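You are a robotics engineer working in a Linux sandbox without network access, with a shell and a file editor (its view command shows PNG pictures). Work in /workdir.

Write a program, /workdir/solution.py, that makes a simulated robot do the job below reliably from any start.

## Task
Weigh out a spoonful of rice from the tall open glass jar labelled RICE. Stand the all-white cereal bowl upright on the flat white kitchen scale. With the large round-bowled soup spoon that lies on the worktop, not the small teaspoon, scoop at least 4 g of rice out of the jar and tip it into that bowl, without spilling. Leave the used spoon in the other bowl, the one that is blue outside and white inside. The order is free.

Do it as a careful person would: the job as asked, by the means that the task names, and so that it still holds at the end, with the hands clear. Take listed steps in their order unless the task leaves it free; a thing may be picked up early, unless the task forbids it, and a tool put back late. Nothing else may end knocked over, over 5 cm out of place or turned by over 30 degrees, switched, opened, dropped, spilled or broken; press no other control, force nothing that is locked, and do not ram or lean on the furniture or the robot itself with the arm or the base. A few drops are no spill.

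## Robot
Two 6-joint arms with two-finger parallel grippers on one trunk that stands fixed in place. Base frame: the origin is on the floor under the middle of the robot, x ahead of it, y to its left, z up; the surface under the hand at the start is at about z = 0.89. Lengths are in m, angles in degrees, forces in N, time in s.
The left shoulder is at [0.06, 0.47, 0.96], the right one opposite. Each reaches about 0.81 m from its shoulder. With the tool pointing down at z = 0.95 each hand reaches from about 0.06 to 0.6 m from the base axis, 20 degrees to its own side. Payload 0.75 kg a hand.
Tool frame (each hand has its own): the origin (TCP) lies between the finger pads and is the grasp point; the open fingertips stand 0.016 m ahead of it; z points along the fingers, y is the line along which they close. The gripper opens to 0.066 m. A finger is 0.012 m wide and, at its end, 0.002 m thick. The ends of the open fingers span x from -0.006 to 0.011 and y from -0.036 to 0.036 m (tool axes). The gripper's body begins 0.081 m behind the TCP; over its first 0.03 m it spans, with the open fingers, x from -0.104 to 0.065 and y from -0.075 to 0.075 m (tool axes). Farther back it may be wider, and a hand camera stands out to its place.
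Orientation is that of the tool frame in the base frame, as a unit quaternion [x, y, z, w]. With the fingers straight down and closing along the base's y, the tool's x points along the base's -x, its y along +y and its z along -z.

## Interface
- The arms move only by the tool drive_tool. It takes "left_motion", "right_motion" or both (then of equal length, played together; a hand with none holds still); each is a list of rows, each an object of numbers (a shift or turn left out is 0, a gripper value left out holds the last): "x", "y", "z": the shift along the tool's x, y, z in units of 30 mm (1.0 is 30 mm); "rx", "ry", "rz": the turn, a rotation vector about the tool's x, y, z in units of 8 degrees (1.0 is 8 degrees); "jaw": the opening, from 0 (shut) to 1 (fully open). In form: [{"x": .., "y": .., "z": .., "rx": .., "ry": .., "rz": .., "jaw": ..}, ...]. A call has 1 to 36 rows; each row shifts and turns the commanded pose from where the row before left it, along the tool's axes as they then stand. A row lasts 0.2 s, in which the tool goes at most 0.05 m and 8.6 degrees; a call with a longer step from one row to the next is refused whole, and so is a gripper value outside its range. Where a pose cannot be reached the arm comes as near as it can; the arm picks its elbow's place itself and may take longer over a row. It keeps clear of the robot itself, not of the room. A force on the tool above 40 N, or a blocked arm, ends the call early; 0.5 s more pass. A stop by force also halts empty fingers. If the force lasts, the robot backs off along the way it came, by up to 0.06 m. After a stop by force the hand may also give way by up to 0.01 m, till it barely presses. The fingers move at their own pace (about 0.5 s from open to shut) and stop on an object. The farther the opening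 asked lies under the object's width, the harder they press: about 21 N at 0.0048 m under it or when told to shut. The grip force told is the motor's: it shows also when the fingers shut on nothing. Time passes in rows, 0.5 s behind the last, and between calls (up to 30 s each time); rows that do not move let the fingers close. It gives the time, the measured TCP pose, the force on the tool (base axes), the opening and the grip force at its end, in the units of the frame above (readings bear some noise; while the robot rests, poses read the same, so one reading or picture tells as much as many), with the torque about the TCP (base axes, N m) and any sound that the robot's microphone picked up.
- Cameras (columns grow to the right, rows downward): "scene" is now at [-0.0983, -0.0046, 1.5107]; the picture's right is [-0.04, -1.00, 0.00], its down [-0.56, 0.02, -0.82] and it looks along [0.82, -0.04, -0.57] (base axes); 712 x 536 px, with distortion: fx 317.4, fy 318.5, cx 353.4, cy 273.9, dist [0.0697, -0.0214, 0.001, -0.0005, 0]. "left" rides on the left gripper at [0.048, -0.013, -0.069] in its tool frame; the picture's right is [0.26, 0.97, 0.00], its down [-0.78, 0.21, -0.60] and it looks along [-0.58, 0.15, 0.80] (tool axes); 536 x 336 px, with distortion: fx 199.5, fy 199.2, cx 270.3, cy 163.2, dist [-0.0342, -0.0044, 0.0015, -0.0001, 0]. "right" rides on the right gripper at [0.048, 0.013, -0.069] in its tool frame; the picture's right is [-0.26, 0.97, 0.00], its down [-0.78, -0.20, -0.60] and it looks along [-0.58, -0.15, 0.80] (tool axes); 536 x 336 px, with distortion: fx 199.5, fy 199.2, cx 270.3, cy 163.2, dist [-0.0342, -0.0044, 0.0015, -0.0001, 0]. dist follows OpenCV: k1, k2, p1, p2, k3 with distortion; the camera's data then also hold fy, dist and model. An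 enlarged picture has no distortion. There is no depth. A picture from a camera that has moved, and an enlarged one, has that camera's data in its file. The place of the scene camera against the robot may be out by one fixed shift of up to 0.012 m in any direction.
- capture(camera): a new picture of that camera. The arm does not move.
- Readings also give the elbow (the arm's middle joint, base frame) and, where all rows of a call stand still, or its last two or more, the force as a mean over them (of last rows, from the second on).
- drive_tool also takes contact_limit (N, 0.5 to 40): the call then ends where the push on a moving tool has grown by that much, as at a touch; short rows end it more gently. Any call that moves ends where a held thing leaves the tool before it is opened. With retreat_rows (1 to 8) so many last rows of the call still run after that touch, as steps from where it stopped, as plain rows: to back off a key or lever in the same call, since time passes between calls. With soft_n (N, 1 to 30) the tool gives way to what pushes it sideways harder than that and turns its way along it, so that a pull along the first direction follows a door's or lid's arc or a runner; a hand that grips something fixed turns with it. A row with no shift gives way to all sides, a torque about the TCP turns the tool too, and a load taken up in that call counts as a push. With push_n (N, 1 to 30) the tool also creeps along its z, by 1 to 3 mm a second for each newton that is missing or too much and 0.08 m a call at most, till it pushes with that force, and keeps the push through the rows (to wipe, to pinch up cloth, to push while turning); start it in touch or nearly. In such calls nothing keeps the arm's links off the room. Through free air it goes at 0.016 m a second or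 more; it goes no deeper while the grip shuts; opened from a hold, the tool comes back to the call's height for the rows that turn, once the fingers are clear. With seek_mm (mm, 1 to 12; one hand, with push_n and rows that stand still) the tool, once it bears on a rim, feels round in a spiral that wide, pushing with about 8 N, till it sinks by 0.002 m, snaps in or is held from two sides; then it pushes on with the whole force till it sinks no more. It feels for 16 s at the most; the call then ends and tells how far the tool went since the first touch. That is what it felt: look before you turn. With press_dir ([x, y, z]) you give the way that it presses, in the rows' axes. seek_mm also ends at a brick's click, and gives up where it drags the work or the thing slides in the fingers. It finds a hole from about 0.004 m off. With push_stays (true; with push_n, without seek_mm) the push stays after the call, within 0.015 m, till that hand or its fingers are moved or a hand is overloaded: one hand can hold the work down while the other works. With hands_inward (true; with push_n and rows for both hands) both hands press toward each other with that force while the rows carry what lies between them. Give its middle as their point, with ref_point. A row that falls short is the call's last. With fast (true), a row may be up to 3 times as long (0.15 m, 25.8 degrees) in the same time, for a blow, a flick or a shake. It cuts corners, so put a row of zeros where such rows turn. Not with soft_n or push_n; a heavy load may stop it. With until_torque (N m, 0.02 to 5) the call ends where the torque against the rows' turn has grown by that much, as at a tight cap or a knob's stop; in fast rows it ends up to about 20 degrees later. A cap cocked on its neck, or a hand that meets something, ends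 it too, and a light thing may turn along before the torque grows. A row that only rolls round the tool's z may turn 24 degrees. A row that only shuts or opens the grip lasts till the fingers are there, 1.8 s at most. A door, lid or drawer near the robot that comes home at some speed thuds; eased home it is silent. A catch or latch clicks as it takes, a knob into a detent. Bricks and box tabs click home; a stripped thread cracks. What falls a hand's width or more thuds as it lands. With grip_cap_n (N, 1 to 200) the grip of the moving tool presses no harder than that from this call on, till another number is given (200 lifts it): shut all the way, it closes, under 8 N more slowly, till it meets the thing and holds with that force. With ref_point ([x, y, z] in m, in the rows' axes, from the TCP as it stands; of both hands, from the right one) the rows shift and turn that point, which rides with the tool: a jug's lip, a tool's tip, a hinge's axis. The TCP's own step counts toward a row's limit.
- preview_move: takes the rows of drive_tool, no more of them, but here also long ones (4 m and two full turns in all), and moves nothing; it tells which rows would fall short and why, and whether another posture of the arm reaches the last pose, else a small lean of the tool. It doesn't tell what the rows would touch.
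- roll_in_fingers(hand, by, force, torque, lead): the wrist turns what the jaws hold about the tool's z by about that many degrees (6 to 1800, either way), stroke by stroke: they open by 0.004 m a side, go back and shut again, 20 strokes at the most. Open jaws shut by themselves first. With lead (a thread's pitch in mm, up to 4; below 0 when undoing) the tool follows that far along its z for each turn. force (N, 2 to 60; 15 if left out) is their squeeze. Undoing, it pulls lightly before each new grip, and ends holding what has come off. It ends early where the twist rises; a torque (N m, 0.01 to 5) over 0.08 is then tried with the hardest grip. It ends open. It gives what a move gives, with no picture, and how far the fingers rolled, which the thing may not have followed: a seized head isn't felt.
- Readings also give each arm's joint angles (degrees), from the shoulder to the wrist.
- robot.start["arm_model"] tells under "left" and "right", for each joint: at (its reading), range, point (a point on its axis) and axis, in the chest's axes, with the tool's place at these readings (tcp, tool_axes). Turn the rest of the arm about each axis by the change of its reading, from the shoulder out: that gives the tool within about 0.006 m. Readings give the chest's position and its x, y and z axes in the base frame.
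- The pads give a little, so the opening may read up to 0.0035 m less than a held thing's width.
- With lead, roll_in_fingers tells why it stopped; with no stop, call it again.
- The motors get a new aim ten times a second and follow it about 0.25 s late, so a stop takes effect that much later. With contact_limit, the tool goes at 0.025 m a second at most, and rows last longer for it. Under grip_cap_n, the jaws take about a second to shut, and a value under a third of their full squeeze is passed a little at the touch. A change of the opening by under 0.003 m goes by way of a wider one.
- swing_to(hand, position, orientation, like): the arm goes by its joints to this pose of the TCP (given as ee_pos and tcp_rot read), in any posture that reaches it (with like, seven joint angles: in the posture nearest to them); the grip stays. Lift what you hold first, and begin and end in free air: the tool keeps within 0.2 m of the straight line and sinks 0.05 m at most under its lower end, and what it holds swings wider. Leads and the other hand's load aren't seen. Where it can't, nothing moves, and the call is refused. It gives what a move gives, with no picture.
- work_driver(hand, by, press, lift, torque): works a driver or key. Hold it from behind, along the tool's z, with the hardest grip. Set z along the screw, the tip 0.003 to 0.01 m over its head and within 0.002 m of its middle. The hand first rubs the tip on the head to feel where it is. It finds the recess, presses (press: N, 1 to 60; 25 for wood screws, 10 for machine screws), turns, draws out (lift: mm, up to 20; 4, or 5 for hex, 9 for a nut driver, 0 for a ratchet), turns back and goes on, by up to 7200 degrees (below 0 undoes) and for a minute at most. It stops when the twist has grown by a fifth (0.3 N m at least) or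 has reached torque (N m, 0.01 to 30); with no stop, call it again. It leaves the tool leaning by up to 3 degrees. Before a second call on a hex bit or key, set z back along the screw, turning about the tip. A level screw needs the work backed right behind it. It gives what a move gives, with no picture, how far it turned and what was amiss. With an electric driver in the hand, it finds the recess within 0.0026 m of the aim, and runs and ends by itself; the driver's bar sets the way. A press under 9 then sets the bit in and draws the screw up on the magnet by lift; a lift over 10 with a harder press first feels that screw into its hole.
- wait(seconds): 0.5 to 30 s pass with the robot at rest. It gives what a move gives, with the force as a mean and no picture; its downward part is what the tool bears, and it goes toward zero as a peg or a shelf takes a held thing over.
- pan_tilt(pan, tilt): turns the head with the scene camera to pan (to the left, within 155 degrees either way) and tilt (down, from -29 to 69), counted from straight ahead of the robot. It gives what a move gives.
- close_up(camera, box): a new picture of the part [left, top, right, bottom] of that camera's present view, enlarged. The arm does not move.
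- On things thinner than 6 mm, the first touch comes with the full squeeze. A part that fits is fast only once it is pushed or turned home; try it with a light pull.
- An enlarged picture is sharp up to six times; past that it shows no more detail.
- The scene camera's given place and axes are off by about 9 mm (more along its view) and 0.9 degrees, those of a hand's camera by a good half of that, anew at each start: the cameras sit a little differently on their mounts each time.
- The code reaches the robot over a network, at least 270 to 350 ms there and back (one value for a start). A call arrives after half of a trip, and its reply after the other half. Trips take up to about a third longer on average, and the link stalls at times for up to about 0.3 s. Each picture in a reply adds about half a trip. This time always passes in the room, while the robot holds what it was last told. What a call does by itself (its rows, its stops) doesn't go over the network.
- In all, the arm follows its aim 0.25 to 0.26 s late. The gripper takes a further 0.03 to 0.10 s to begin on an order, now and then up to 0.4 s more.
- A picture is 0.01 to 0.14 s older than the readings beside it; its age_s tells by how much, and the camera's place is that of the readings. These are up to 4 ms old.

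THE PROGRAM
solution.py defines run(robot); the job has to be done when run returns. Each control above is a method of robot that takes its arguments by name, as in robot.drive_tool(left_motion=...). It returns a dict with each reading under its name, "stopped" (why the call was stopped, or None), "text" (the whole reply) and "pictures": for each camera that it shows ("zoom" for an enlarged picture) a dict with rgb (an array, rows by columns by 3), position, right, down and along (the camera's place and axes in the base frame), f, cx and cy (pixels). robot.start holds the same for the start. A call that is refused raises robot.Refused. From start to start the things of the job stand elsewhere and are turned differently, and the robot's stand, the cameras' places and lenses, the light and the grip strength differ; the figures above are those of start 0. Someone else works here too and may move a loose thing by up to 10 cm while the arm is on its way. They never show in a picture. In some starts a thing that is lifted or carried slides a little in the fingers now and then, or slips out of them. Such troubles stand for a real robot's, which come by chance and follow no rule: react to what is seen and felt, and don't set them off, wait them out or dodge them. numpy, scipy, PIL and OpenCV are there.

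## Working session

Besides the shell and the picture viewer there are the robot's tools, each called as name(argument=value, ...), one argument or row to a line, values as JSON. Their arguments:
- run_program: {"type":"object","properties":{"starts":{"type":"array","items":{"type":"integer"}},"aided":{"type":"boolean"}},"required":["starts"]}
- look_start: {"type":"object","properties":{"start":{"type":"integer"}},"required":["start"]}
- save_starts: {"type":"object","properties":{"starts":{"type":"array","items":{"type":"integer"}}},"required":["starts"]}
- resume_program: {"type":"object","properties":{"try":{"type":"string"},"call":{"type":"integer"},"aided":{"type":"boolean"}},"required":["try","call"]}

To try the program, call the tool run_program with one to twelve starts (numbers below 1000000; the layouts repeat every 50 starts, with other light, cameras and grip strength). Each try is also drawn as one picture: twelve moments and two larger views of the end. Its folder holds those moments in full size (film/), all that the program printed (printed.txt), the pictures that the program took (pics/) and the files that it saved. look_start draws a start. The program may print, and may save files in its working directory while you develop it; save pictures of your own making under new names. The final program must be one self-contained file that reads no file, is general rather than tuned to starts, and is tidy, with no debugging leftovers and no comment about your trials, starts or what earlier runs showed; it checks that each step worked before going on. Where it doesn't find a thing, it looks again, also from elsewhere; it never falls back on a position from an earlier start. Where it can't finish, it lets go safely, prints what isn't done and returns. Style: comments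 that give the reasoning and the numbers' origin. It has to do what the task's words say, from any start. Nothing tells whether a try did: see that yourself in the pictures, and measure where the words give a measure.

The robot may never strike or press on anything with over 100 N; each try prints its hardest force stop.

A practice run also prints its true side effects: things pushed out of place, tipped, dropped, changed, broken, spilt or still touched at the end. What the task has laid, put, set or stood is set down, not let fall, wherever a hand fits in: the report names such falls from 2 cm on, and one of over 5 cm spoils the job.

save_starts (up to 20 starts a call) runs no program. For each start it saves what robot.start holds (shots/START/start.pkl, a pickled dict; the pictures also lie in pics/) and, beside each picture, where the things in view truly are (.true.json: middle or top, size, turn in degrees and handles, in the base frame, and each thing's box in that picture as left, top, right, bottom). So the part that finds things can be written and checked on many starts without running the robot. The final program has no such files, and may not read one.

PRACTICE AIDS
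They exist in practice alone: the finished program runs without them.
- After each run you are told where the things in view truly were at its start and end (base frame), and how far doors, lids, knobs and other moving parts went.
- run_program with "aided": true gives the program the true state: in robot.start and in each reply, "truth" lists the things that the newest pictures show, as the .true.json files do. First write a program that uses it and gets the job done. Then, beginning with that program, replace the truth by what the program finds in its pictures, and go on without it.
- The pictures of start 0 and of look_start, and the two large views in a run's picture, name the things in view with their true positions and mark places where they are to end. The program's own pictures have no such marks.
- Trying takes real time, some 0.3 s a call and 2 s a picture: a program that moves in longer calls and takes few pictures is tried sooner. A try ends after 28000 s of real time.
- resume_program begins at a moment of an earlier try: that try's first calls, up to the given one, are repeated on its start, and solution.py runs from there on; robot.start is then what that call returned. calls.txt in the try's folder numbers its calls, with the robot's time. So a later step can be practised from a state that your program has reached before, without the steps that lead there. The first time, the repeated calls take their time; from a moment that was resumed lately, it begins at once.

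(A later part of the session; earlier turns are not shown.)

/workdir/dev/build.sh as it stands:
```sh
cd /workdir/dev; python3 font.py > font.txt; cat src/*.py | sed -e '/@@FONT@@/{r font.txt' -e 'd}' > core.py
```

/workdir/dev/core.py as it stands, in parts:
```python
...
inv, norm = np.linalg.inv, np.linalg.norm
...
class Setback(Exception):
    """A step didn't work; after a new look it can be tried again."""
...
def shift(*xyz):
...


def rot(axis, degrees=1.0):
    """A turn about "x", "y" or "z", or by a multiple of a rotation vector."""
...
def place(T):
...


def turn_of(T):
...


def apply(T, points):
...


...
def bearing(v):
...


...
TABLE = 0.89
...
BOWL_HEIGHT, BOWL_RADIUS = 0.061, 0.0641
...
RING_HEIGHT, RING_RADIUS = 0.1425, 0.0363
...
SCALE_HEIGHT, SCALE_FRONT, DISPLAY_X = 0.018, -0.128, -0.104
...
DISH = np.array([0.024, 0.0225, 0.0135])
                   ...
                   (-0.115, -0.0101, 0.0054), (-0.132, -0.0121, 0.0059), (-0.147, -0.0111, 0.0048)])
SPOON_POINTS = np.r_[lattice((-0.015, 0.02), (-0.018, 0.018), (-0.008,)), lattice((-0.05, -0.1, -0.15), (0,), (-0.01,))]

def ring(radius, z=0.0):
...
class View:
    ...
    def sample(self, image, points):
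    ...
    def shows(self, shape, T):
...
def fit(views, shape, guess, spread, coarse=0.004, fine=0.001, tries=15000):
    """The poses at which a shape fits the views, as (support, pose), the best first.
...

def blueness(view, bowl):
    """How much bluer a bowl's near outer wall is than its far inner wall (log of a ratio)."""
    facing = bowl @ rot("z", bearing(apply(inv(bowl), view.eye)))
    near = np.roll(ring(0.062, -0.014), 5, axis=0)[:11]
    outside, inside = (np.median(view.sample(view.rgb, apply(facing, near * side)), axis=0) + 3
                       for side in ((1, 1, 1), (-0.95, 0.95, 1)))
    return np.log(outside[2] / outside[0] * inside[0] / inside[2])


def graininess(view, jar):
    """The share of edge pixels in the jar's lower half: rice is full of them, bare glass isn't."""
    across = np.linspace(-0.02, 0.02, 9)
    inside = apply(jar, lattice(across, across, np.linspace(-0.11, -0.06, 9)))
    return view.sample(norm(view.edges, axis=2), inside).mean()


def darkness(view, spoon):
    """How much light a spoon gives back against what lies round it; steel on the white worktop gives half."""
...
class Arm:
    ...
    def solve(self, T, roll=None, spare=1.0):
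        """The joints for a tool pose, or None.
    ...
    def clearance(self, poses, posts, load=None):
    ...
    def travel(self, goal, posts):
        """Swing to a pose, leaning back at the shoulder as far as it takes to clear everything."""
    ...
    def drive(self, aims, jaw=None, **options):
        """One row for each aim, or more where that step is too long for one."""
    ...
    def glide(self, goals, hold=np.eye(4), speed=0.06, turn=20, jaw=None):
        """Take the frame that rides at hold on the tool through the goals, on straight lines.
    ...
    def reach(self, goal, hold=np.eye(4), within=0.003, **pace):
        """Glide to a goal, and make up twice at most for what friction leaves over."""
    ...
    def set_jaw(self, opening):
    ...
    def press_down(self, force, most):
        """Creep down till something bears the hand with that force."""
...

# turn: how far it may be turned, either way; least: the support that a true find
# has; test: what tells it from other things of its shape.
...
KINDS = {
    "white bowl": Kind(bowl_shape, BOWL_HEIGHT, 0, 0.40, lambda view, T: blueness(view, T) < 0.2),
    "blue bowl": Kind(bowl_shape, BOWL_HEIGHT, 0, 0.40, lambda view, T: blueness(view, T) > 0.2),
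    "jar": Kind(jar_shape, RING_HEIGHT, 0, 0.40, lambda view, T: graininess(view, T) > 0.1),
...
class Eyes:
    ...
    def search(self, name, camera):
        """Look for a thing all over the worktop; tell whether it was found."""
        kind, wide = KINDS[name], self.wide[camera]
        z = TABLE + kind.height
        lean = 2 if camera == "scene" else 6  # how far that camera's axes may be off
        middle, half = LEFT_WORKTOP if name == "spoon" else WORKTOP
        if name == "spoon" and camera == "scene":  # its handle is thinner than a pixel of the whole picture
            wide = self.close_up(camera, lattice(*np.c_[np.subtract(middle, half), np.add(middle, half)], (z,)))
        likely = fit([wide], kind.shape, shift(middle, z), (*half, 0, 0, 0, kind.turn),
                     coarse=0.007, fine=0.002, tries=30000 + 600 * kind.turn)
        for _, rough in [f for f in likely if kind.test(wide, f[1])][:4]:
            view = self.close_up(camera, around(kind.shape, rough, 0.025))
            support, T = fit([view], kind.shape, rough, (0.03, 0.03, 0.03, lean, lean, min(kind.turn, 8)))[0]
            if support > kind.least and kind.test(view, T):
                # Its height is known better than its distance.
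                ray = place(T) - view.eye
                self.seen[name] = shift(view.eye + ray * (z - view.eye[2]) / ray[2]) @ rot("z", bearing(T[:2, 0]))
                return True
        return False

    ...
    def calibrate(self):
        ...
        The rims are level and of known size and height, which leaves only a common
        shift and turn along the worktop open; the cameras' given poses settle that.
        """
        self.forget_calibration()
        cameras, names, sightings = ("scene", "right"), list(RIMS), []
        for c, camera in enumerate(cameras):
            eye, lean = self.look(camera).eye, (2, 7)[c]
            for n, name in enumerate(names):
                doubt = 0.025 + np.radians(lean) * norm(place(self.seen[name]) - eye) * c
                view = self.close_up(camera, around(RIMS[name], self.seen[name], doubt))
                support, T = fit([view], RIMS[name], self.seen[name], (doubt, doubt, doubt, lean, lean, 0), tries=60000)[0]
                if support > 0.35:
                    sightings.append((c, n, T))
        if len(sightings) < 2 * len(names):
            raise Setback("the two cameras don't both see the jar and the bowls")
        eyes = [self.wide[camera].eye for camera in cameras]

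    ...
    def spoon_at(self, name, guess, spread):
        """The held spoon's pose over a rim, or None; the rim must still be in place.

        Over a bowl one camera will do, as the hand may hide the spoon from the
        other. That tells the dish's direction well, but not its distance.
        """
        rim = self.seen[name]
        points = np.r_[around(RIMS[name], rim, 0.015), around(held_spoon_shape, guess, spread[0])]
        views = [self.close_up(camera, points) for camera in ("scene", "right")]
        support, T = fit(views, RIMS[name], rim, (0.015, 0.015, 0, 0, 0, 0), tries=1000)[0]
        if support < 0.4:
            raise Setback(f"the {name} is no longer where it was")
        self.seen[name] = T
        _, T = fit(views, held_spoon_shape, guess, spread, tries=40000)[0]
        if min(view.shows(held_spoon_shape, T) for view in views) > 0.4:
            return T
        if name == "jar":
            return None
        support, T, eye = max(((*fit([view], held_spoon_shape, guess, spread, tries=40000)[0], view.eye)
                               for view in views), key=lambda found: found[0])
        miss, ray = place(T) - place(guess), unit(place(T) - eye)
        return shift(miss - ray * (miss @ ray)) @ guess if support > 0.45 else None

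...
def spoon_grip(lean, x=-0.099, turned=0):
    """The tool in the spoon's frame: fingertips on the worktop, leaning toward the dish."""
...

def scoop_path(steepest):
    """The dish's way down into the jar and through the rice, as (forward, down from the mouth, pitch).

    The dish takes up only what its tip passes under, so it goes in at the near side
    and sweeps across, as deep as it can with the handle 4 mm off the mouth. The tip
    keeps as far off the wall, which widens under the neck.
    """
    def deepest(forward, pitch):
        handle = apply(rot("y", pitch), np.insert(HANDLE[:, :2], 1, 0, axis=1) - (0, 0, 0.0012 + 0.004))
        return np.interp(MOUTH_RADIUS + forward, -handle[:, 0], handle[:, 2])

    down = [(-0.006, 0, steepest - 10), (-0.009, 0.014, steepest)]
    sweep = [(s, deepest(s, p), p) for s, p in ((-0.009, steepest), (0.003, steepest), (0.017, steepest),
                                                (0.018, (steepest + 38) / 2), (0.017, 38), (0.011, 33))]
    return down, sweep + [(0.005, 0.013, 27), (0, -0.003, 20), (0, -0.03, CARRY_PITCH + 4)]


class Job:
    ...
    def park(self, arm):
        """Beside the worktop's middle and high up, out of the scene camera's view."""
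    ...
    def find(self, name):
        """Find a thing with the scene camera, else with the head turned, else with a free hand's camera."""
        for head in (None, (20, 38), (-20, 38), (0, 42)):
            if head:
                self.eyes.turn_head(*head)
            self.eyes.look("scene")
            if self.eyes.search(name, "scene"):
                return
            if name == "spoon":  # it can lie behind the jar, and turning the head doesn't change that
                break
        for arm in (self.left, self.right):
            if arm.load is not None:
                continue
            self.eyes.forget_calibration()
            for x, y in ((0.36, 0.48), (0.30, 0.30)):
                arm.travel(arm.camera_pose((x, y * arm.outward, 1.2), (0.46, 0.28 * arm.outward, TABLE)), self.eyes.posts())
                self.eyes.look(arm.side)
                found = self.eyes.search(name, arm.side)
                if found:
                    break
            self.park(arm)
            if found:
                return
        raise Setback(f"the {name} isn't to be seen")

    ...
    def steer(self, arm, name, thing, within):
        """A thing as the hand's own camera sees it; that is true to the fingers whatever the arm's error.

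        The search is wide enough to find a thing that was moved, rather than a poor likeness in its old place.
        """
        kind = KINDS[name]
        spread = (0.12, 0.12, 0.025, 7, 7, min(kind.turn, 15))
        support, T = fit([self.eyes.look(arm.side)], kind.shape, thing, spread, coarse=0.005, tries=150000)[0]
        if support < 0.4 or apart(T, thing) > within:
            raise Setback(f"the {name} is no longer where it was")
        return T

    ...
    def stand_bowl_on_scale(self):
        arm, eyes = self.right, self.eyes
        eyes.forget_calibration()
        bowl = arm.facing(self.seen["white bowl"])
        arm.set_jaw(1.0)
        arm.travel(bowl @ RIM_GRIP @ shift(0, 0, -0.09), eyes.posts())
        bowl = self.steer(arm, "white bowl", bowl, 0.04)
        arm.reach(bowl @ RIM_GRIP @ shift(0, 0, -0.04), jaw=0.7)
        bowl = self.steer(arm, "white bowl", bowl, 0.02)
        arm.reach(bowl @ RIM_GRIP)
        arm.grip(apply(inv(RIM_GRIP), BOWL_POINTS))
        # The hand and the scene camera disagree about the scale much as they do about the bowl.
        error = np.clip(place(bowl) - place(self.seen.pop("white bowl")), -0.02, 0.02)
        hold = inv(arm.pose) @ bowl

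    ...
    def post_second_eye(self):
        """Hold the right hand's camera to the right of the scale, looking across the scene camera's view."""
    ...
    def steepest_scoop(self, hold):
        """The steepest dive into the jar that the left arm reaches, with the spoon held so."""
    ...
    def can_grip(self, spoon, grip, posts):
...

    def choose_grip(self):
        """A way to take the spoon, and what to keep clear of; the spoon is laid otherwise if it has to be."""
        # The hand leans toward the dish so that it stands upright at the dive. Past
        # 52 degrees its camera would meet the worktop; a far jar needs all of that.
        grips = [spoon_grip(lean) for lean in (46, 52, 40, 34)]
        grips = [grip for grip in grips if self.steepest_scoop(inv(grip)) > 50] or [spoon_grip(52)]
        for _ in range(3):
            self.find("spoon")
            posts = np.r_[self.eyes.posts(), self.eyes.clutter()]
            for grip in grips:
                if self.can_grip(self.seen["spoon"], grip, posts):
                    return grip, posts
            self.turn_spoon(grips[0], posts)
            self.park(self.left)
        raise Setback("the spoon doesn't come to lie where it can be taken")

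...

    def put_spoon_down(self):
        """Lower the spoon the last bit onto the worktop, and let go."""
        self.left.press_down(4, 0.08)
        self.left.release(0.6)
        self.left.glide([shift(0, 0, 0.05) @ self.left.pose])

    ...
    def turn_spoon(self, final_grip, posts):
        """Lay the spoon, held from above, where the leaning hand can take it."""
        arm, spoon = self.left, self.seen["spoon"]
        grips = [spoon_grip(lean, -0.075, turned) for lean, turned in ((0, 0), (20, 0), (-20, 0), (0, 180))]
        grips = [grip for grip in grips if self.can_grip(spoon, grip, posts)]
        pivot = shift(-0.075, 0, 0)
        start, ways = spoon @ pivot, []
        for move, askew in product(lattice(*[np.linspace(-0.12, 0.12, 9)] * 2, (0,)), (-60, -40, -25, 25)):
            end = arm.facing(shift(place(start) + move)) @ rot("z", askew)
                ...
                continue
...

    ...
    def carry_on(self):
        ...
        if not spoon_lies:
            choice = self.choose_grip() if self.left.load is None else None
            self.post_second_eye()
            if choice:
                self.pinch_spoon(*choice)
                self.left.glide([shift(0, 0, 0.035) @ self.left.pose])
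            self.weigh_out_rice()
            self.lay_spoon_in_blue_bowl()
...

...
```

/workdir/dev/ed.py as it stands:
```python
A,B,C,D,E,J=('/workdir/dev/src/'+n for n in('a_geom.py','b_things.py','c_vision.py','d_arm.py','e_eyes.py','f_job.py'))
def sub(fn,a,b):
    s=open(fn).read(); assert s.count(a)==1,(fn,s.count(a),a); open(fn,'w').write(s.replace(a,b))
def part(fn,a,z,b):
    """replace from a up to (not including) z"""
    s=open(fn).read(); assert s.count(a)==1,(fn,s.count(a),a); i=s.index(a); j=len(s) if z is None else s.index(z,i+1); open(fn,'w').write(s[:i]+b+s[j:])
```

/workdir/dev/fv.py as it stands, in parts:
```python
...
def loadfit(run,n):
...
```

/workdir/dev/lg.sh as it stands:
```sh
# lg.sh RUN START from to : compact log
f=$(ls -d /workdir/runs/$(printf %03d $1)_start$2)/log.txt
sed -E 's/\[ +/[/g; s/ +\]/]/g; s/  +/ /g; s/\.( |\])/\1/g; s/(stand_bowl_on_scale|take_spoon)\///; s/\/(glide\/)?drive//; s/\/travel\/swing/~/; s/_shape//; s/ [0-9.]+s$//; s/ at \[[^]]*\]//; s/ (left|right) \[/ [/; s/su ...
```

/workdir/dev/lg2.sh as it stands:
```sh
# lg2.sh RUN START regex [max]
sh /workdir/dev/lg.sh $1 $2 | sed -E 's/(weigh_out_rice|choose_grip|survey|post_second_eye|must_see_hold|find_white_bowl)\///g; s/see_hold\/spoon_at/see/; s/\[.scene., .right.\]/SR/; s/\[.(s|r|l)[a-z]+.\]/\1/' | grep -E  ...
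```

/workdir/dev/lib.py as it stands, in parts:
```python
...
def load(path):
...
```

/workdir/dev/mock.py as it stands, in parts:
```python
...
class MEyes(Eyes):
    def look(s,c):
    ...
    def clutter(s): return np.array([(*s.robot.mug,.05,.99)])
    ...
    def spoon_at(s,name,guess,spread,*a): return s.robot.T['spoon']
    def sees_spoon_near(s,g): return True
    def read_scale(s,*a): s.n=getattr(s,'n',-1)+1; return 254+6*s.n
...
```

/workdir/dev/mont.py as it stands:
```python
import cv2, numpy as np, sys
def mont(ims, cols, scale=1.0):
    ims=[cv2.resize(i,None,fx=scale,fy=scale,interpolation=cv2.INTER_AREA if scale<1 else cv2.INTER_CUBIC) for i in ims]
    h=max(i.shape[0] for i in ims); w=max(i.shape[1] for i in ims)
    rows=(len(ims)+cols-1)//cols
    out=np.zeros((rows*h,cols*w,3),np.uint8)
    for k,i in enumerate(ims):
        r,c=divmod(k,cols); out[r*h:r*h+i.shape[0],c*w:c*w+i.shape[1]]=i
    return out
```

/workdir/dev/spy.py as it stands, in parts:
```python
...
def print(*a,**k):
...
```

```bash
cd /workdir/dev; cat > hs.py <<'EOF'
import pickle,glob,sys,core
from core import *
from fv import loadfit
np.set_printoptions(precision=0,suppress=True,linewidth=200)
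for f in sorted(glob.glob(f'/workdir/runs/{sys.argv[1]}_*/fits/*.pkl')):
    F=pickle.load(open(f,'rb'))
    if F['shape']!='held_spoon_shape' or F['true'] is None or 'scoop' in F['who']: continue
    run=f.split('/')[3]; r,s=run.split('_start'); n=int(f[-7:-4])
    F=loadfit(f'{r}_{s}',n); T=F['res'][0][1]; G=F['true']
    print(r,s,n,'pour' if 'pour' in F['who'] else 'lay ','%.2f'%F['res'][0][0],['%.2f'%v.shows(held_spoon_shape,T) for v in F['views']],'prior',1000*(place(F['guess'])-place(G)),turn_of(inv(G)@F['guess']),'fit',1000*(place(T)-place(G)),turn_of(inv(G)@T))
EOF
python3 hs.py '0[12][0-9]' | tail -50
```

```text
020 103 44 pour 0.39 ['0.54', '0.25'] prior [ -9. -13.   1.] [11. -6. -9.] fit [ -3.  18. -24.] [-19.  11. -11.]
020 103 46 pour 0.36 ['0.29', '0.43'] prior [ -7. -13.   3.] [ 7. -7. -9.] fit [-11.  19.  -5.] [-20.  -5. -25.]
020 103 63 pour 0.37 ['0.51', '0.24'] prior [ -7. -13.   5.] [11. -9. -9.] fit [  1.  11. -21.] [-18.   8. -17.]
020 103 65 pour 0.36 ['0.46', '0.27'] prior [ -6. -14.   4.] [14. -8. -9.] fit [  0.  14. -11.] [-16.   2. -10.]
021 103 33 pour 0.45 ['0.36', '0.53'] prior [-10.  -9.  -5.] [-2. -1. -4.] fit [ 0. -2.  2.] [-0. -4. -4.]
021 103 34 pour 0.31 ['0.31'] prior [-10.  -9.  -5.] [-2. -1. -4.] fit [-33. -21. -33.] [ 5. -8. -5.]
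021 103 35 pour 0.56 ['0.55'] prior [-10. -10.  -5.] [ 5. -1. -4.] fit [-0.  0.  1.] [ 5. -3. -3.]
021 103 44 pour 0.52 ['0.48', '0.57'] prior [-10.  -8. -10.] [-4.  1. -6.] fit [-0. -3.  2.] [-3. -1. -0.]
021 103 47 lay  0.56 ['0.48', '0.65'] prior [19.  2. 10.] [  1. -10.   1.] fit [-2.  0.  1.] [-0. -4. -9.]
021 105 33 pour 0.65 ['0.64', '0.66'] prior [ 8. -5. -3.] [ 5.  0. -1.] fit [ 7. -5. -2.] [ 4. -1. -1.]
021 105 42 pour 0.59 ['0.56', '0.63'] prior [ 8. -4. -3.] [-4. -1. -4.] fit [ 8. -6. -2.] [-4. -1. -2.]
021 105 51 pour 0.61 ['0.62', '0.60'] prior [ 8. -4. -3.] [-4. -0. -3.] fit [ 8. -7. -1.] [-4. -2. -2.]
021 105 54 lay  0.82 ['0.76', '0.88'] prior [10. -4. -5.] [-5. -3. -3.] fit [ 7. -6. -2.] [-5. -0. -2.]
021 106 33 pour 0.53 ['0.53', '0.54'] prior [-6. -0.  1.] [ 4. -2. -3.] fit [-1.  5. -0.] [ 5. -2. -0.]
021 110 36 pour 0.42 ['0.27', '0.55'] prior [13.  4.  7.] [ 6. -3. -2.] fit [11.  3.  1.] [ 8. -2. -1.]
021 110 37 pour 0.41 ['0.41'] prior [13.  4.  7.] [ 6. -3. -2.] fit [ 44.   5. -25.] [ 8. -9.  8.]
021 110 38 pour 0.52 ['0.52'] prior [14.  5.  7.] [-5. -3. -2.] fit [  9.  27. -11.] [ 1. -1. -1.]
021 110 47 pour 0.42 ['0.27', '0.58'] prior [13.  7.  6.] [ 4. -2.  2.] fit [10.  5. -0.] [ 4. -1.  0.]
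021 110 48 pour 0.36 ['0.36'] prior [14.  7.  7.] [-2. -3.  2.] fit [17. 31.  1.] [18.  9. -8.]
021 110 49 pour 0.60 ['0.60'] prior [13.  7.  6.] [ 4. -2.  2.] fit [11.  2.  1.] [ 3. -1.  2.]
021 110 52 lay  0.63 ['0.57', '0.69'] prior [ 8. -4.  3.] [11. -5. -0.] fit [ 9.  6. -1.] [14.  0. -1.]
022 106 23 pour 0.50 ['0.53', '0.46'] prior [-3. -0.  6.] [-4. -3. -2.] fit [1. 6. 1.] [-0.  1.  2.]
023 106 23 pour 0.48 ['0.45', '0.50'] prior [-4.  2.  3.] [ 6. -2. -2.] fit [0. 6. 1.] [ 9. -3. -3.]
024 106 23 pour 0.49 ['0.52', '0.46'] prior [-5. -2.  6.] [-5. -3. -3.] fit [-14.   5.  17.] [ -1. -15.  -6.]
025 106 23 pour 0.51 ['0.51', '0.51'] prior [-5. -3.  4.] [ 2. -4. -5.] fit [-1.  5.  2.] [ 2. -4. -2.]
026 104 79 pour 0.35 ['0.18', '0.52'] prior [-7. -4. 13.] [ 5. -7. -3.] fit [-5.  8. -0.] [ 3. -0.  1.]
026 104 80 pour 0.44 ['0.38'] prior [-7. -3. 13.] [-3. -6. -3.] fit [-14.  31.  12.] [21.  5. -9.]
026 104 81 pour 0.53 ['0.52'] prior [-7. -4. 13.] [ 5. -7. -3.] fit [-3. 14. -3.] [ 5. -2. -1.]
026 104 84 lay  0.67 ['0.66', '0.67'] prior [  5. -10.  15.] [ 12. -14.  -4.] fit [-6.  9. -2.] [14. -1. -1.]
026 114 79 pour 0.35 ['0.13', '0.58'] prior [11.  6.  3.] [-1. -2.  0.] fit [1. 2. 6.] [ 7. -4.  2.]
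026 114 80 pour 0.35 ['0.35'] prior [11.  6.  3.] [-1. -2.  0.] fit [-7. 24. 17.] [12. 10. -8.]
026 114 81 pour 0.60 ['0.60'] prior [11.  6.  3.] [-1. -2.  0.] fit [ 2. 13.  1.] [13. -6. -1.]
026 114 84 lay  0.54 ['0.65', '0.43'] prior [ 2. -8. 13.] [ 8. -6. -2.] fit [ 5.  3. -1.] [ 6.  0. 12.]
026 127 97 pour 0.33 ['0.29', '0.38'] prior [1. 0. 4.] [ 2. -3.  1.] fit [-6. 12. -2.] [ 8.  7. 13.]
026 127 98 pour 0.36 ['0.36'] prior [1. 0. 4.] [-2. -3.  1.] fit [-28.  -7. -13.] [14. -5. -8.]
026 127 99 pour 0.47 ['0.47'] prior [1. 1. 2.] [-4. -3.  1.] fit [ -2. -15.   9.] [-6.  1.  3.]
026 127 102 lay  0.44 ['0.49', '0.38'] prior [ 0. -5.  5.] [-0. -6. -0.] fit [-4.  6.  2.] [-2. -4. -6.]
026 127 103 lay  0.53 ['0.53'] prior [ 0. -5.  5.] [-0. -6. -0.] fit [ 16. -49. -10.] [-17.  -6.  -8.]
026 127 104 lay  0.51 ['0.50'] prior [-1. -5.  5.] [ 1. -6. -0.] fit [-3. 26.  4.] [-22.  -7.  -2.]
026 139 108 pour 0.58 ['0.60', '0.57'] prior [ 5. -8. -2.] [-2. -1. -1.] fit [ 3. -7. -0.] [-2. -0.  1.]
026 139 111 lay  0.71 ['0.76', '0.66'] prior [ 5. -5. -0.] [-6.  0.  1.] fit [ 4. -7.  0.] [-4. -1. -2.]
026 148 33 pour 0.42 ['0.34', '0.48'] prior [-17.   2.  -0.] [-2. -3. -3.] fit [-8.  4.  1.] [ 4. -2. -1.]
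026 148 34 pour 0.42 ['0.42'] prior [-17.   2.  -0.] [-2. -3. -3.] fit [ 18.   3. -20.] [ 6. -8. -0.]
026 148 35 pour 0.55 ['0.55'] prior [-17.   2.  -0.] [-2. -3. -3.] fit [ -8. -17.  12.] [-3. -3. -3.]
026 148 38 lay  0.73 ['0.69', '0.75'] prior [2. 8. 3.] [-9. -3. -0.] fit [-11.   8.  -2.] [-10.  -1.  -1.]
```

```bash
cd /workdir/dev; cat > p1.py <<'EOF'
from ed import *
part(C,'def blueness(view, bowl):','def graininess','''def blueness(view, bowl):
    """How much bluer a bowl's near outer wall is than its far inner wall (log of a ratio).

    The bluest part of the wall counts, as the jar may hide the rest. The blue bowl
    gives 0.25 to 0.65, the white one 0.05 at most.
    """
    facing = bowl @ rot("z", bearing(apply(inv(bowl), view.eye)))
    near = np.roll(ring(0.0625, -0.012), 8, axis=0)[:17]
    outside, inside = (view.sample(view.rgb, apply(facing, near * side)) + 3 for side in ((1, 1, 1), (-0.95, 0.95, 1)))
    return np.percentile(np.log(outside[:, 2] / outside[:, 0]), 85) - np.median(np.log(inside[:, 2] / inside[:, 0]))


''')
sub(E,'blueness(view, T) < 0.2','blueness(view, T) < 0.15')
sub(E,'blueness(view, T) > 0.2','blueness(view, T) > 0.15')
sub(E,'doubt = 0.025 + np.radians(lean) * norm(place(self.seen[name]) - eye) * c','doubt = 0.03 + np.radians(lean) * norm(place(self.seen[name]) - eye)')
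sub(E,'''        """The held spoon's pose over a rim, or None; the rim must still be in place.

        Over a bowl one camera will do, as the hand may hide the spoon from the
        other. That tells the dish's direction well, but not its distance.
        """
''','''        """The held spoon's pose over a rim, or None; the rim must still be in place."""
''')
part(E,'        _, T = fit(views, held_spoon_shape, guess','    def sees_spoon_near','''        support, T = fit(views, held_spoon_shape, guess, spread, tries=40000)[0]
        if name == "jar":  # its mouth leaves only millimetres, so each camera must show the spoon well
            support = min(view.shows(held_spoon_shape, T) for view in views)
        return T if support > 0.4 else None

''')
part(J,'''        for arm in (self.left, self.right):
            if arm.load is not None:
                continue
            self.eyes.forget''','''            for x, y in ((0.36''','''        for arm in (self.left,) if name == "spoon" else (self.left, self.right):
            if arm.load is not None:
                continue
''')
sub(J,'''        spread = (0.12, 0.12, 0.025, 7, 7, min(kind.turn, 15))
        support, T = fit([self.eyes.look(arm.side)], kind.shape, thing, spread, coarse=0.005, tries=150000)[0]
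        if support < 0.4 or''','''        spread = (0.12, 0.12, 0.025, 7 + kind.roll, 7, min(kind.turn, 15))
        support, T = fit([self.eyes.look(arm.side)], kind.shape, thing, spread, coarse=0.005, tries=150000)[0]
        if support < kind.least or''')
part(E,'# turn: how far it may be turned','RIMS =','''# turn, roll: how far it may be turned or lie on its side, either way; least: the
# support that a true find has; test: what tells it from other things of its shape.
Kind = namedtuple("Kind", "shape height turn roll least test")
KINDS = {
    "white bowl": Kind(bowl_shape, BOWL_HEIGHT, 0, 0, 0.40, lambda view, T: blueness(view, T) < 0.15),
    "blue bowl": Kind(bowl_shape, BOWL_HEIGHT, 0, 0, 0.40, lambda view, T: blueness(view, T) > 0.15),
    "jar": Kind(jar_shape, RING_HEIGHT, 0, 0, 0.40, lambda view, T: graininess(view, T) > 0.1),
    "scale": Kind(scale_shape, SCALE_HEIGHT, 45, 0, 0.40, lambda view, T: True),
    "spoon": Kind(spoon_shape, DISH[2], 180, 18, 0.45, lambda view, T: darkness(view, T) < 0.72),
}
''')
sub(E,'(0.03, 0.03, 0.03, lean, lean, min(kind.turn, 8)))[0]','(0.03, 0.03, 0.03, lean + kind.roll, lean, min(kind.turn, 8)))[0]')
part(J,'    def choose_grip(self):','    def put_spoon_down','''    def take_spoon(self):
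        """Take the spoon so that it can scoop; it is laid otherwise first if it has to be."""
        # The hand leans toward the dish so that it stands upright at the dive. Past
        # 52 degrees its camera would meet the worktop; a far jar needs all of that.
        grips = [spoon_grip(lean) for lean in (46, 52, 40, 34)]
        grips = [grip for grip in grips if self.steepest_scoop(inv(grip)) > 50] or [spoon_grip(52)]
        for _ in range(3):
            self.find("spoon")
            posts = np.r_[self.eyes.posts(), self.eyes.clutter()]
            self.sight_spoon(posts)
            grip = next((grip for grip in grips if self.can_grip(self.seen["spoon"], grip, posts)), None)
            if grip is None:
                self.turn_spoon(grips[0], posts)
            else:
                self.pinch_spoon(grip, posts)
                if self.left.gap > 0.006:  # the handle narrows toward the dish, where the fingers would meet the jar
                    return self.left.glide([shift(0, 0, 0.035) @ self.left.pose])
                self.put_spoon_down()
            self.park(self.left)
        raise Setback("the spoon couldn't be taken by its handle")

    def lying_like(self, seen):
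        """The spoon as a hand's camera saw it, but with the height and tilt that the worktop gives it."""
        middle = apply(seen, (SPOON_MIDDLE, 0, 0))
        return shift(middle[:2], TABLE + DISH[2]) @ rot("z", bearing(seen[:2, 0])) @ shift(-SPOON_MIDDLE, 0, 0)

    def sight_spoon(self, posts):
        """Look at the spoon from just above it, with the hand that is to take it."""
        arm, spoon = self.left, self.seen["spoon"]
        arm.set_jaw(1.0)
        for grip in UPRIGHT_GRIPS:
            back = 0.05 if grip[1, 1] < 0 else 0  # a hand that is turned round has to stand back to see the dish
            above = spoon @ shift(back, 0, 0.07) @ grip
            if arm.solve(above) is not None and arm.clearance([above], posts) > 0.02:
                arm.travel(above, posts)
                self.seen["spoon"] = self.lying_like(self.steer(arm, "spoon", spoon, 0.05))
                return

    def pinch_spoon(self, grip, posts):
        arm, spoon = self.left, self.seen["spoon"]
        arm.travel(shift(0, 0, 0.06) @ spoon @ grip, posts)
        # The arm's error differs in this posture. A leaning hand's camera sees the spoon from
        # so low down that it tells only how far to the side it lies and where it points.
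        support, seen = fit([self.eyes.look("left")], spoon_shape, spoon, (0.003, 0.03, 0.02, 20, 7, 10), tries=40000)[0]
        self.pinch = (self.lying_like(seen) if support > 0.3 else spoon) @ grip
        arm.glide([shift(0, 0, 0.03) @ self.pinch], jaw=0.6)
        arm.reach(shift(0, 0, 0.012) @ self.pinch, speed=0.03)
        arm.press_down(4, 0.04)
        arm.drive([shift(0, 0, 0.003) @ arm.aim])  # eases the push, so that the fingertips can slide
        arm.grip(apply(inv(grip), SPOON_POINTS))
        self.hold, self.laden = inv(grip), False
        arm.glide([shift(0, 0, 0.025) @ arm.pose], speed=0.04)

''')
sub(J,'''        grips = [spoon_grip(lean, -0.075, turned) for lean, turned in ((0, 0), (20, 0), (-20, 0), (0, 180))]
        grips = [grip for grip in grips if self.can_grip(spoon, grip, posts)]
        pivot = shift(-0.075, 0, 0)
''','''        grips = [grip for grip in UPRIGHT_GRIPS if self.can_grip(spoon, grip, posts)]
        pivot = shift(SPOON_MIDDLE, 0, 0)
''')
sub(J,'''def scoop_path(steepest):''','''UPRIGHT_GRIPS = [spoon_grip(lean, SPOON_MIDDLE, turned) for lean, turned in ((0, 0), (20, 0), (-20, 0), (0, 180))]


def scoop_path(steepest):''')
sub(B,'SPOON_POINTS =','SPOON_MIDDLE = -0.075\nSPOON_POINTS =')
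sub(J,'''            choice = self.choose_grip() if self.left.load is None else None
            self.post_second_eye()
            if choice:
                self.pinch_spoon(*choice)
                self.left.glide([shift(0, 0, 0.035) @ self.left.pose])
''','''            self.post_second_eye()
            if self.left.load is None:
                self.take_spoon()
''')
sub(J,'bowl = self.steer(arm, "white bowl", bowl, 0.04)','bowl = self.steer(arm, "white bowl", bowl, 0.045)')
EOF
python3 p1.py && sh build.sh && sed -i "s/'carry_on'/'carry_on'/; s/choose_grip|survey/choose_grip|take_spoon|survey/" lg2.sh && timeout 550 python3 mock.py 2>&1 | cut -c1-190 | awk '{ if ($2!="ok") print; else n++ } END {print n, "ok"}'
```

```text
50 ok
```

run_program(
  starts=[150,177,189,141,105,117],
  aided=true,
)

```text
start 150: the program ran to its end; ended at 627 s after 347 calls; force stops 0; side effects: none; picture: runs/027_start150/film.png
truly, at the start (base frame, m): cereal bowl middle [0.524, -0.337, 0.921], turned 4.0 degrees; kitchen scale pan top [0.428, -0.17, 0.908], turned -90.0 degrees; soup spoon middle [0.484, 0.216, 0.899], turned -29.0 degrees; rice jar middle [0.408, 0.014, 0.969], turned 141.0 degrees; cereal bowl middle [0.593, 0.035, 0.921], turned 71.0 degrees; kitchen scale tare button middle [0.324, -0.225, 0.909], slid to -0.0 (shut 0.0, open 0.002); kitchen scale middle [0.41, -0.17, 0.899], turned -90.0 degrees; mug middle [0.66, 0.452, 0.937], turned -90.0 degrees; teaspoon middle [0.57, 0.7, 0.897], turned -90.0 degrees
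truly, at the end (base frame, m): cereal bowl middle [0.406, -0.187, 0.939], turned 9.0 degrees; kitchen scale pan top [0.428, -0.17, 0.908], turned -90.0 degrees; soup spoon middle [0.568, 0.075, 0.944], turned -58.0 degrees; rice jar middle [0.408, 0.014, 0.969], turned 141.0 degrees; cereal bowl middle [0.593, 0.035, 0.921], turned 72.0 degrees; teaspoon middle [0.57, 0.7, 0.897], turned -90.0 degrees
truly, parts that move: kitchen scale tare button slides from 0 (shut) to 2 (open) mm: -0 at the start, -0 to -0 on the way, -0 at the end; cutlery drawer slides from 0 (shut) to 420 (open) mm: 0 at the start, 0 to 0 on the way, 0 at the end; cloth drawer slides from 0 (shut) to 420 (open) mm: 0 at the start, 0 to 0 on the way, 0 at the end; kettle switch turns from 0 (shut) to 14 (open) degrees: 0 at the start, 0 to 0 on the way, 0 at the end
grams 254
Setback: the left hand has no room at the bowl
grams 254
Setback: the left hand has no room at the bowl
grams 254
Setback: the left hand has no room at the bowl
grams 254
Setback: the left hand has no room at the bowl
grams 254
Setback: the left hand has no room at the bowl
grams 254
Setback: the left hand has no room at the bowl
grams 254
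Setback: the left hand has no room at the bowl
grams 254
Setback: the left hand has no room at the bowl
grams 254
Setback: the left hand has no room at the bowl
grams 254
Setback: the left hand has no room at the bowl
Not done: only 0 g of rice are in the white bowl.

start 177: the program ran to its end; ended at 272 s after 128 calls; force stops 0; side effects: none; picture: runs/027_start177/film.png
truly, at the start (base frame, m): cereal bowl middle [0.391, -0.382, 0.921], turned -118.0 degrees; kitchen scale pan top [0.378, -0.02, 0.908], turned -90.0 degrees; soup spoon middle [0.343, 0.32, 0.899], turned -35.0 degrees; rice jar middle [0.345, 0.165, 0.969], turned 27.0 degrees; cereal bowl middle [0.582, 0.239, 0.921], turned 166.0 degrees; kitchen scale tare button middle [0.274, -0.075, 0.909], slid to -0.0 (shut 0.0, open 0.002); kitchen scale middle [0.36, -0.02, 0.899], turned -90.0 degrees
truly, at the end (base frame, m): cereal bowl middle [0.38, -0.037, 0.939], turned -95.0 degrees; kitchen scale pan top [0.378, -0.02, 0.908], turned -90.0 degrees; soup spoon middle [0.539, 0.259, 0.944], turned -23.0 degrees; rice jar middle [0.345, 0.165, 0.969], turned 27.0 degrees; cereal bowl middle [0.582, 0.239, 0.921], turned 166.0 degrees; over-door hook middle [0.277, -0.778, 0.826], turned -90.0 degrees; mug middle [0.61, 0.602, 0.937], turned -90.0 degrees; tea towel loop middle [0.272, -0.778, 0.797], turned -90.0 degrees; teaspoon middle [0.52, 0.85, 0.897], turned -90.0 degrees
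truly, parts that move: kitchen scale tare button slides from 0 (shut) to 2 (open) mm: -0 at the start, -0 to -0 on the way, -0 at the end; cutlery drawer slides from 0 (shut) to 420 (open) mm: 0 at the start, 0 to 0 on the way, 0 at the end; cloth drawer slides from 0 (shut) to 420 (open) mm: 0 at the start, 0 to 0 on the way, 0 at the end
grams 254
grams 261

start 189: the program ran to its end; ended at 887 s after 430 calls; force stops 0; side effects: cutlery tray soup spoon8 on the floor; cutlery tray soup spoon8 was dropped, not set down; picture: runs/027_start189/film.png
truly, at the start (base frame, m): cereal bowl middle [0.475, -0.244, 0.921], turned 25.0 degrees; kitchen scale pan top [0.428, 0.03, 0.908], turned -90.0 degrees; soup spoon middle [0.403, 0.398, 0.899], turned 14.0 degrees; rice jar middle [0.37, 0.264, 0.969], turned 163.0 degrees; cereal bowl middle [0.614, 0.303, 0.921], turned -84.0 degrees; kitchen scale middle [0.41, 0.03, 0.899], turned -90.0 degrees; kitchen scale tare button middle [0.324, -0.025, 0.909], slid to -0.0 (shut 0.0, open 0.002); over-door hook middle [0.327, -0.728, 0.826], turned -90.0 degrees
truly, at the end (base frame, m): cereal bowl middle [0.429, 0.029, 0.939], turned 48.0 degrees; kitchen scale pan top [0.428, 0.03, 0.908], turned -90.0 degrees; soup spoon middle [0.269, 0.22, 0.009], turned -68.0 degrees; rice jar middle [0.37, 0.264, 0.969], turned 163.0 degrees; cereal bowl middle [0.614, 0.303, 0.921], turned -84.0 degrees; over-door hook middle [0.327, -0.728, 0.826], turned -90.0 degrees; tea towel loop middle [0.322, -0.728, 0.797], turned -90.0 degrees
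truly, parts that move: kitchen scale tare button slides from 0 (shut) to 2 (open) mm: -0 at the start, -0 to -0 on the way, -0 at the end; cutlery drawer slides from 0 (shut) to 420 (open) mm: 0 at the start, 0 to 0 on the way, 0 at the end; cloth drawer slides from 0 (shut) to 420 (open) mm: 0 at the start, 0 to 0 on the way, 0 at the end
grams 254
Setback: the left hand lost its hold
grams 254
Setback: there is no room to take the spoon
grams 254
Setback: there is no room to take the spoon
grams 254
Setback: there is no room to take the spoon
grams 254
Setback: the spoon is no longer where it was
grams 254
Setback: there is no room to take the spoon
grams 254
Setback: there is no room to take the spoon
grams 254
Setback: the spoon is no longer where it was
grams 254
Setback: there is no room to take the spoon
grams 254
Setback: there is no room to take the spoon
Not done: only 0 g of rice are in the white bowl.
Not done: the spoon doesn't lie in the blue bowl.

start 141: the program ran to its end; ended at 343 s after 170 calls; force stops 0; side effects: none; picture: runs/027_start141/film.png
truly, at the start (base frame, m): cereal bowl middle [0.554, -0.326, 0.921], turned -133.0 degrees; kitchen scale pan top [0.428, -0.02, 0.908], turned -90.0 degrees; soup spoon middle [0.458, 0.327, 0.899], turned 148.0 degrees; rice jar middle [0.413, 0.171, 0.969], turned -59.0 degrees; cereal bowl middle [0.642, 0.248, 0.921], turned -7.0 degrees; kitchen scale tare button middle [0.324, -0.075, 0.909], slid to -0.0 (shut 0.0, open 0.002); kitchen scale middle [0.41, -0.02, 0.899], turned -90.0 degrees
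truly, at the end (base frame, m): cereal bowl middle [0.43, -0.028, 0.939], turned -100.0 degrees; kitchen scale pan top [0.428, -0.02, 0.908], turned -90.0 degrees; soup spoon middle [0.599, 0.269, 0.944], turned -27.0 degrees; rice jar middle [0.413, 0.171, 0.969], turned -59.0 degrees; cereal bowl middle [0.642, 0.248, 0.921], turned -7.0 degrees; over-door hook middle [0.327, -0.778, 0.826], turned -90.0 degrees; tea towel loop middle [0.322, -0.778, 0.797], turned -90.0 degrees
truly, parts that move: kitchen scale tare button slides from 0 (shut) to 2 (open) mm: -0 at the start, -0 to -0 on the way, -0 at the end; cutlery drawer slides from 0 (shut) to 420 (open) mm: 0 at the start, 0 to 0 on the way, 0 at the end; cloth drawer slides from 0 (shut) to 420 (open) mm: 0 at the start, 0 to 0 on the way, 0 at the end
grams 254
Setback: the left hand missed its grip
grams 254
grams 261

start 105: the program ran to its end; ended at 263 s after 127 calls; force stops 0; side effects: none; picture: runs/027_start105/film.png
truly, at the start (base frame, m): cereal bowl middle [0.533, -0.367, 0.921], turned -118.0 degrees; kitchen scale pan top [0.428, -0.07, 0.908], turned -90.0 degrees; soup spoon middle [0.493, 0.301, 0.899], turned -22.0 degrees; rice jar middle [0.352, 0.153, 0.969], turned -107.0 degrees; cereal bowl middle [0.56, 0.17, 0.921], turned -90.0 degrees; kitchen scale tare button middle [0.324, -0.125, 0.909], slid to -0.0 (shut 0.0, open 0.002); kitchen scale middle [0.41, -0.07, 0.899], turned -90.0 degrees
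truly, at the end (base frame, m): cereal bowl middle [0.435, -0.077, 0.939], turned -84.0 degrees; soup spoon middle [0.527, 0.203, 0.944], turned -47.0 degrees; rice jar middle [0.352, 0.153, 0.969], turned -107.0 degrees; cereal bowl middle [0.561, 0.169, 0.921], turned -90.0 degrees; over-door hook middle [0.327, -0.828, 0.826], turned -90.0 degrees
truly, parts that move: kitchen scale tare button slides from 0 (shut) to 2 (open) mm: -0 at the start, -0 to -0 on the way, -0 at the end; cutlery drawer slides from 0 (shut) to 420 (open) mm: 0 at the start, 0 to 0 on the way, 0 at the end; cloth drawer slides from 0 (shut) to 420 (open) mm: 0 at the start, 0 to 0 on the way, 0 at the end
grams 254
grams 262

start 117: the program ran to its end; ended at 276 s after 128 calls; force stops 0; side effects: none; picture: runs/027_start117/film.png
truly, at the start (base frame, m): cereal bowl middle [0.42, -0.208, 0.921], turned 37.0 degrees; kitchen scale pan top [0.378, -0.02, 0.908], turned -90.0 degrees; soup spoon middle [0.367, 0.361, 0.899], turned -19.0 degrees; rice jar middle [0.316, 0.176, 0.969], turned -57.0 degrees; cereal bowl middle [0.575, 0.231, 0.921], turned 107.0 degrees; kitchen scale tare button middle [0.274, -0.075, 0.909], slid to -0.0 (shut 0.0, open 0.002); kitchen scale middle [0.36, -0.02, 0.899], turned -90.0 degrees
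truly, at the end (base frame, m): cereal bowl middle [0.374, -0.029, 0.939], turned 45.0 degrees; kitchen scale pan top [0.378, -0.02, 0.908], turned -90.0 degrees; soup spoon middle [0.533, 0.25, 0.944], turned -25.0 degrees; rice jar middle [0.316, 0.176, 0.969], turned -57.0 degrees; cereal bowl middle [0.576, 0.23, 0.921], turned 108.0 degrees; mug middle [0.61, 0.602, 0.937], turned -90.0 degrees
truly, parts that move: kitchen scale tare button slides from 0 (shut) to 2 (open) mm: -0 at the start, -0 to -0 on the way, -0 at the end; cutlery drawer slides from 0 (shut) to 420 (open) mm: 0 at the start, 0 to 0 on the way, 0 at the end; cloth drawer slides from 0 (shut) to 420 (open) mm: 0 at the start, 0 to 0 on the way, 0 at the end
grams 254
grams 258
grams 262
```

```bash
cd /workdir/dev; sh lg2.sh 27 189 'spoon|Setback|scoop' 48
```

```text
F23 find/search spoon s 0.76 moved [-9.5 109 0] err [-4.6 -4.4 0] rot [0 0 0.4]
F24 find/search spoon s 0.90 moved [-4.8 -3.9 5.5] err [-9.4 -8.3 5.5] rot [-1 -1.9 -0.3]
 [51] t=101 sight_spoon/set_jaw [270 601 1196] q[-43 -25 90 14 101 -38] F[1.3 -0.1 0.8] gap 66 
 [52] t=103 sight_spoon~ [400 395 972] q[8 12 93 7 93 21] F[-0.4 0.9 5.5] gap 66 
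F25 sight_spoon/steer spoon l 0.77 moved [8.2 6.9 -3.6] err [3.9 2.4 -3.6] rot [-2.7 -1.2 -0.7]
 [54] t=108 turn_spoon/pinch_spoon~ [403 401 954] q[11 3 107 0 72 24] F[16 -2.4 1.2] gap 66 
F26 turn_spoon/pinch_spoon spoon l 0.63 moved [2.7 1.3 -4] err [6.7 3.7 -4] rot [-3.5 -6.2 -1.7]
 [56] t=111 turn_spoon/pinch_spoon [405 403 937] q[11 3 110 0 66 24] F[4.8 -2 4.2] gap 40 
 [57] t=113 turn_spoon/pinch_spoon/reach [406 403 920] q[11 4 112 0 62 23] F[1.3 -1 6.4] gap 40 
 [58] t=116 turn_spoon/pinch_spoon/press_down [406 403 906] q[11 6 114 0 60 23] F[0.5 -0.6 15] gap 40 
 [59] t=119 turn_spoon/pinch_spoon/press_down [406 403 906] q[11 6 114 0 60 23] F[-3.6 -0.2 5.2] gap 39 
 [60] t=120 turn_spoon/pinch_spoon [404 403 906] q[11 6 114 0 60 23] F[-9.5 1.4 -1.4] gap 39 
 [61] t=122 turn_spoon/pinch_spoon/grip/set_jaw [404 403 906] q[11 6 114 0 60 23] F[-8.8 -0.2 -0.2] gap 4.3 
 [62] t=124 turn_spoon/pinch_spoon [406 402 931] q[11 4 110 0 66 23] F[1.7 -0.9 -10] gap 4.3 
 [63] t=127 turn_spoon [435 395 934] q[11 9 104 -0 67 -25] F[-13 3.3 -3.2] gap 4.3 
 [64] t=130 turn_spoon/put_spoon_down/press_down [439 394 917] q[11 10 105 -0 64 -25] F[0.7 0.9 5.4] gap 4.3 
 [65] t=133 turn_spoon/put_spoon_down/press_down [439 394 906] q[11 11 106 -0 62 -25] F[2.8 -0.4 8.9] gap 4.3 
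 [66] t=136 turn_spoon/put_spoon_down/press_down [439 394 906] q[11 11 106 -0 62 -25] F[4.4 -1 10] gap 4.3 
 [67] t=139 turn_spoon/put_spoon_down/release/set_jaw [439 394 906] q[12 11 106 -1 62 -25] F[2.4 -1.2 -0.1] gap 39 
 [68] t=141 turn_spoon/put_spoon_down [437 394 947] q[11 8 101 -0 70 -25] F[1.5 -0.3 -9.3] gap 39 
F27 find/search spoon s 0.58 moved [11 52 0] err [-4.6 -1.7 -0.8] rot [-13 1 1.6]
F28 find/search spoon s 0.63 moved [-9.1 -7.3 12] err [-13 -8.9 11] rot [-5.9 0.8 3.4]
 [73] t=151 sight_spoon/set_jaw [273 603 1192] q[-42 -25 90 13 101 -38] F[-0.3 1.8 1.8] gap 65 
 [74] t=154 sight_spoon~ [429 392 976] q[12 6 99 0 75 -24] F[1.4 -0.2 6.4] gap 65 
F29 sight_spoon/steer spoon l 0.56 moved [12 -1.3 -6.3] err [10 -4.3 -7.1] rot [1.4 -0.7 -0.4]
 [76] t=159 pinch_spoon~ [410 415 1017] q[-9 -21 134 58 39 -89] F[13 1.9 0.9] gap 65 
 [77] t=161 pinch_spoon~ [415 417 966] q[-9 -12 135 58 39 -89] F[-2.4 -2.2 2.2] gap 65 
F30 pinch_spoon spoon l 0.47 moved [2.8 -0 0.7] err [13 -4.4 -0] rot [-0.8 -1.3 -0.1]
 [79] t=164 pinch_spoon [417 417 934] q[-9 -8 138 66 35 -99] F[0.9 2.6 6.1] gap 40 
 [80] t=166 pinch_spoon/reach [418 416 919] q[-8 -5 138 72 34 -105] F[-0.2 2.4 6.7] gap 40 
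 [81] t=169 pinch_spoon/press_down [418 415 908] q[-8 -3 140 77 33 -111] F[-7.3 2.7 9.4] gap 40 
 [82] t=172 pinch_spoon/press_down [418 415 907] q[-8 -3 140 77 33 -111] F[-6.1 1.8 11] gap 40 
 [83] t=173 pinch_spoon [418 415 907] q[-8 -3 140 77 33 -111] F[3.2 1.6 5.1] gap 40 
 [84] t=175 pinch_spoon/grip/set_jaw [418 415 907] q[-8 -3 140 77 33 -111] F[2.5 3 5.2] gap 7.7 
 [85] t=177 pinch_spoon [417 415 928] q[-8 -7 138 68 35 -101] F[1.8 -0.5 -11] gap 7.7 
 [87] t=180 scoop/carry~ [398 413 1073] q[-8 -30 134 57 39 -88] F[12 -1.6 0.4] gap 7.7 
 [88] t=183 scoop/carry~ [256 333 1155] q[35 -50 122 0 62 -0] F[6.3 -0.3 -7.6] gap 7.7 
 [89] t=184 scoop/carry~ [278 318 1118] q[35 -41 121 -0 62 0] F[-3.8 3.2 -4.7] gap 7.7 
F31 scoop/see ring SR 0.89 moved [0 -0.3 0] err [-4.8 -6.5 0] rot [0 0]
F32 scoop/see held_spoon SR 0.70 moved [-17 -0.5 0.4] err [-4.6 -7 0.7] rot [-0.6 -1.3 -2.3]
 [92] t=190 scoop/reach [306 301 1137] q[44 -17 95 -14 93 1] F[-6.8 8.6 -10] gap 7.7 
F33 scoop/see ring SR 0.88 moved [0.1 0.1 0] err [-4.7 -6.4 0] rot [0 0]
F34 scoop/see held_spoon SR 0.73 moved [0.1 -0.2 3.8] err [-4.2 -6.4 0.5] rot [-5.7 -0.9 0.6]
 [95] t=194 scoop/reach [307 301 1128] q[43 -17 96 -13 92 -1] F[8.4 -10 8.2] gap 7.7 
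 [96] t=195 scoop/reach [309 305 1130] q[42 -18 96 -13 91 -2] F[9.4 -10 8.1] gap 7.7 
 [97] t=198 scoop [317 296 1108] q[41 -5 87 -11 104 -6] F[-10 8.8 -10] gap 7.7 
F35 scoop/see ring SR 0.84 moved [-0 0.1 0] err [-4.7 -6.3 0] rot [0 0]
F36 scoop/see held_spoon SR 0.68 moved [0.1 1.8 -0.7] err [-3.9 -6.1 0.4] rot [-3.5 -0.6 2.3]
```

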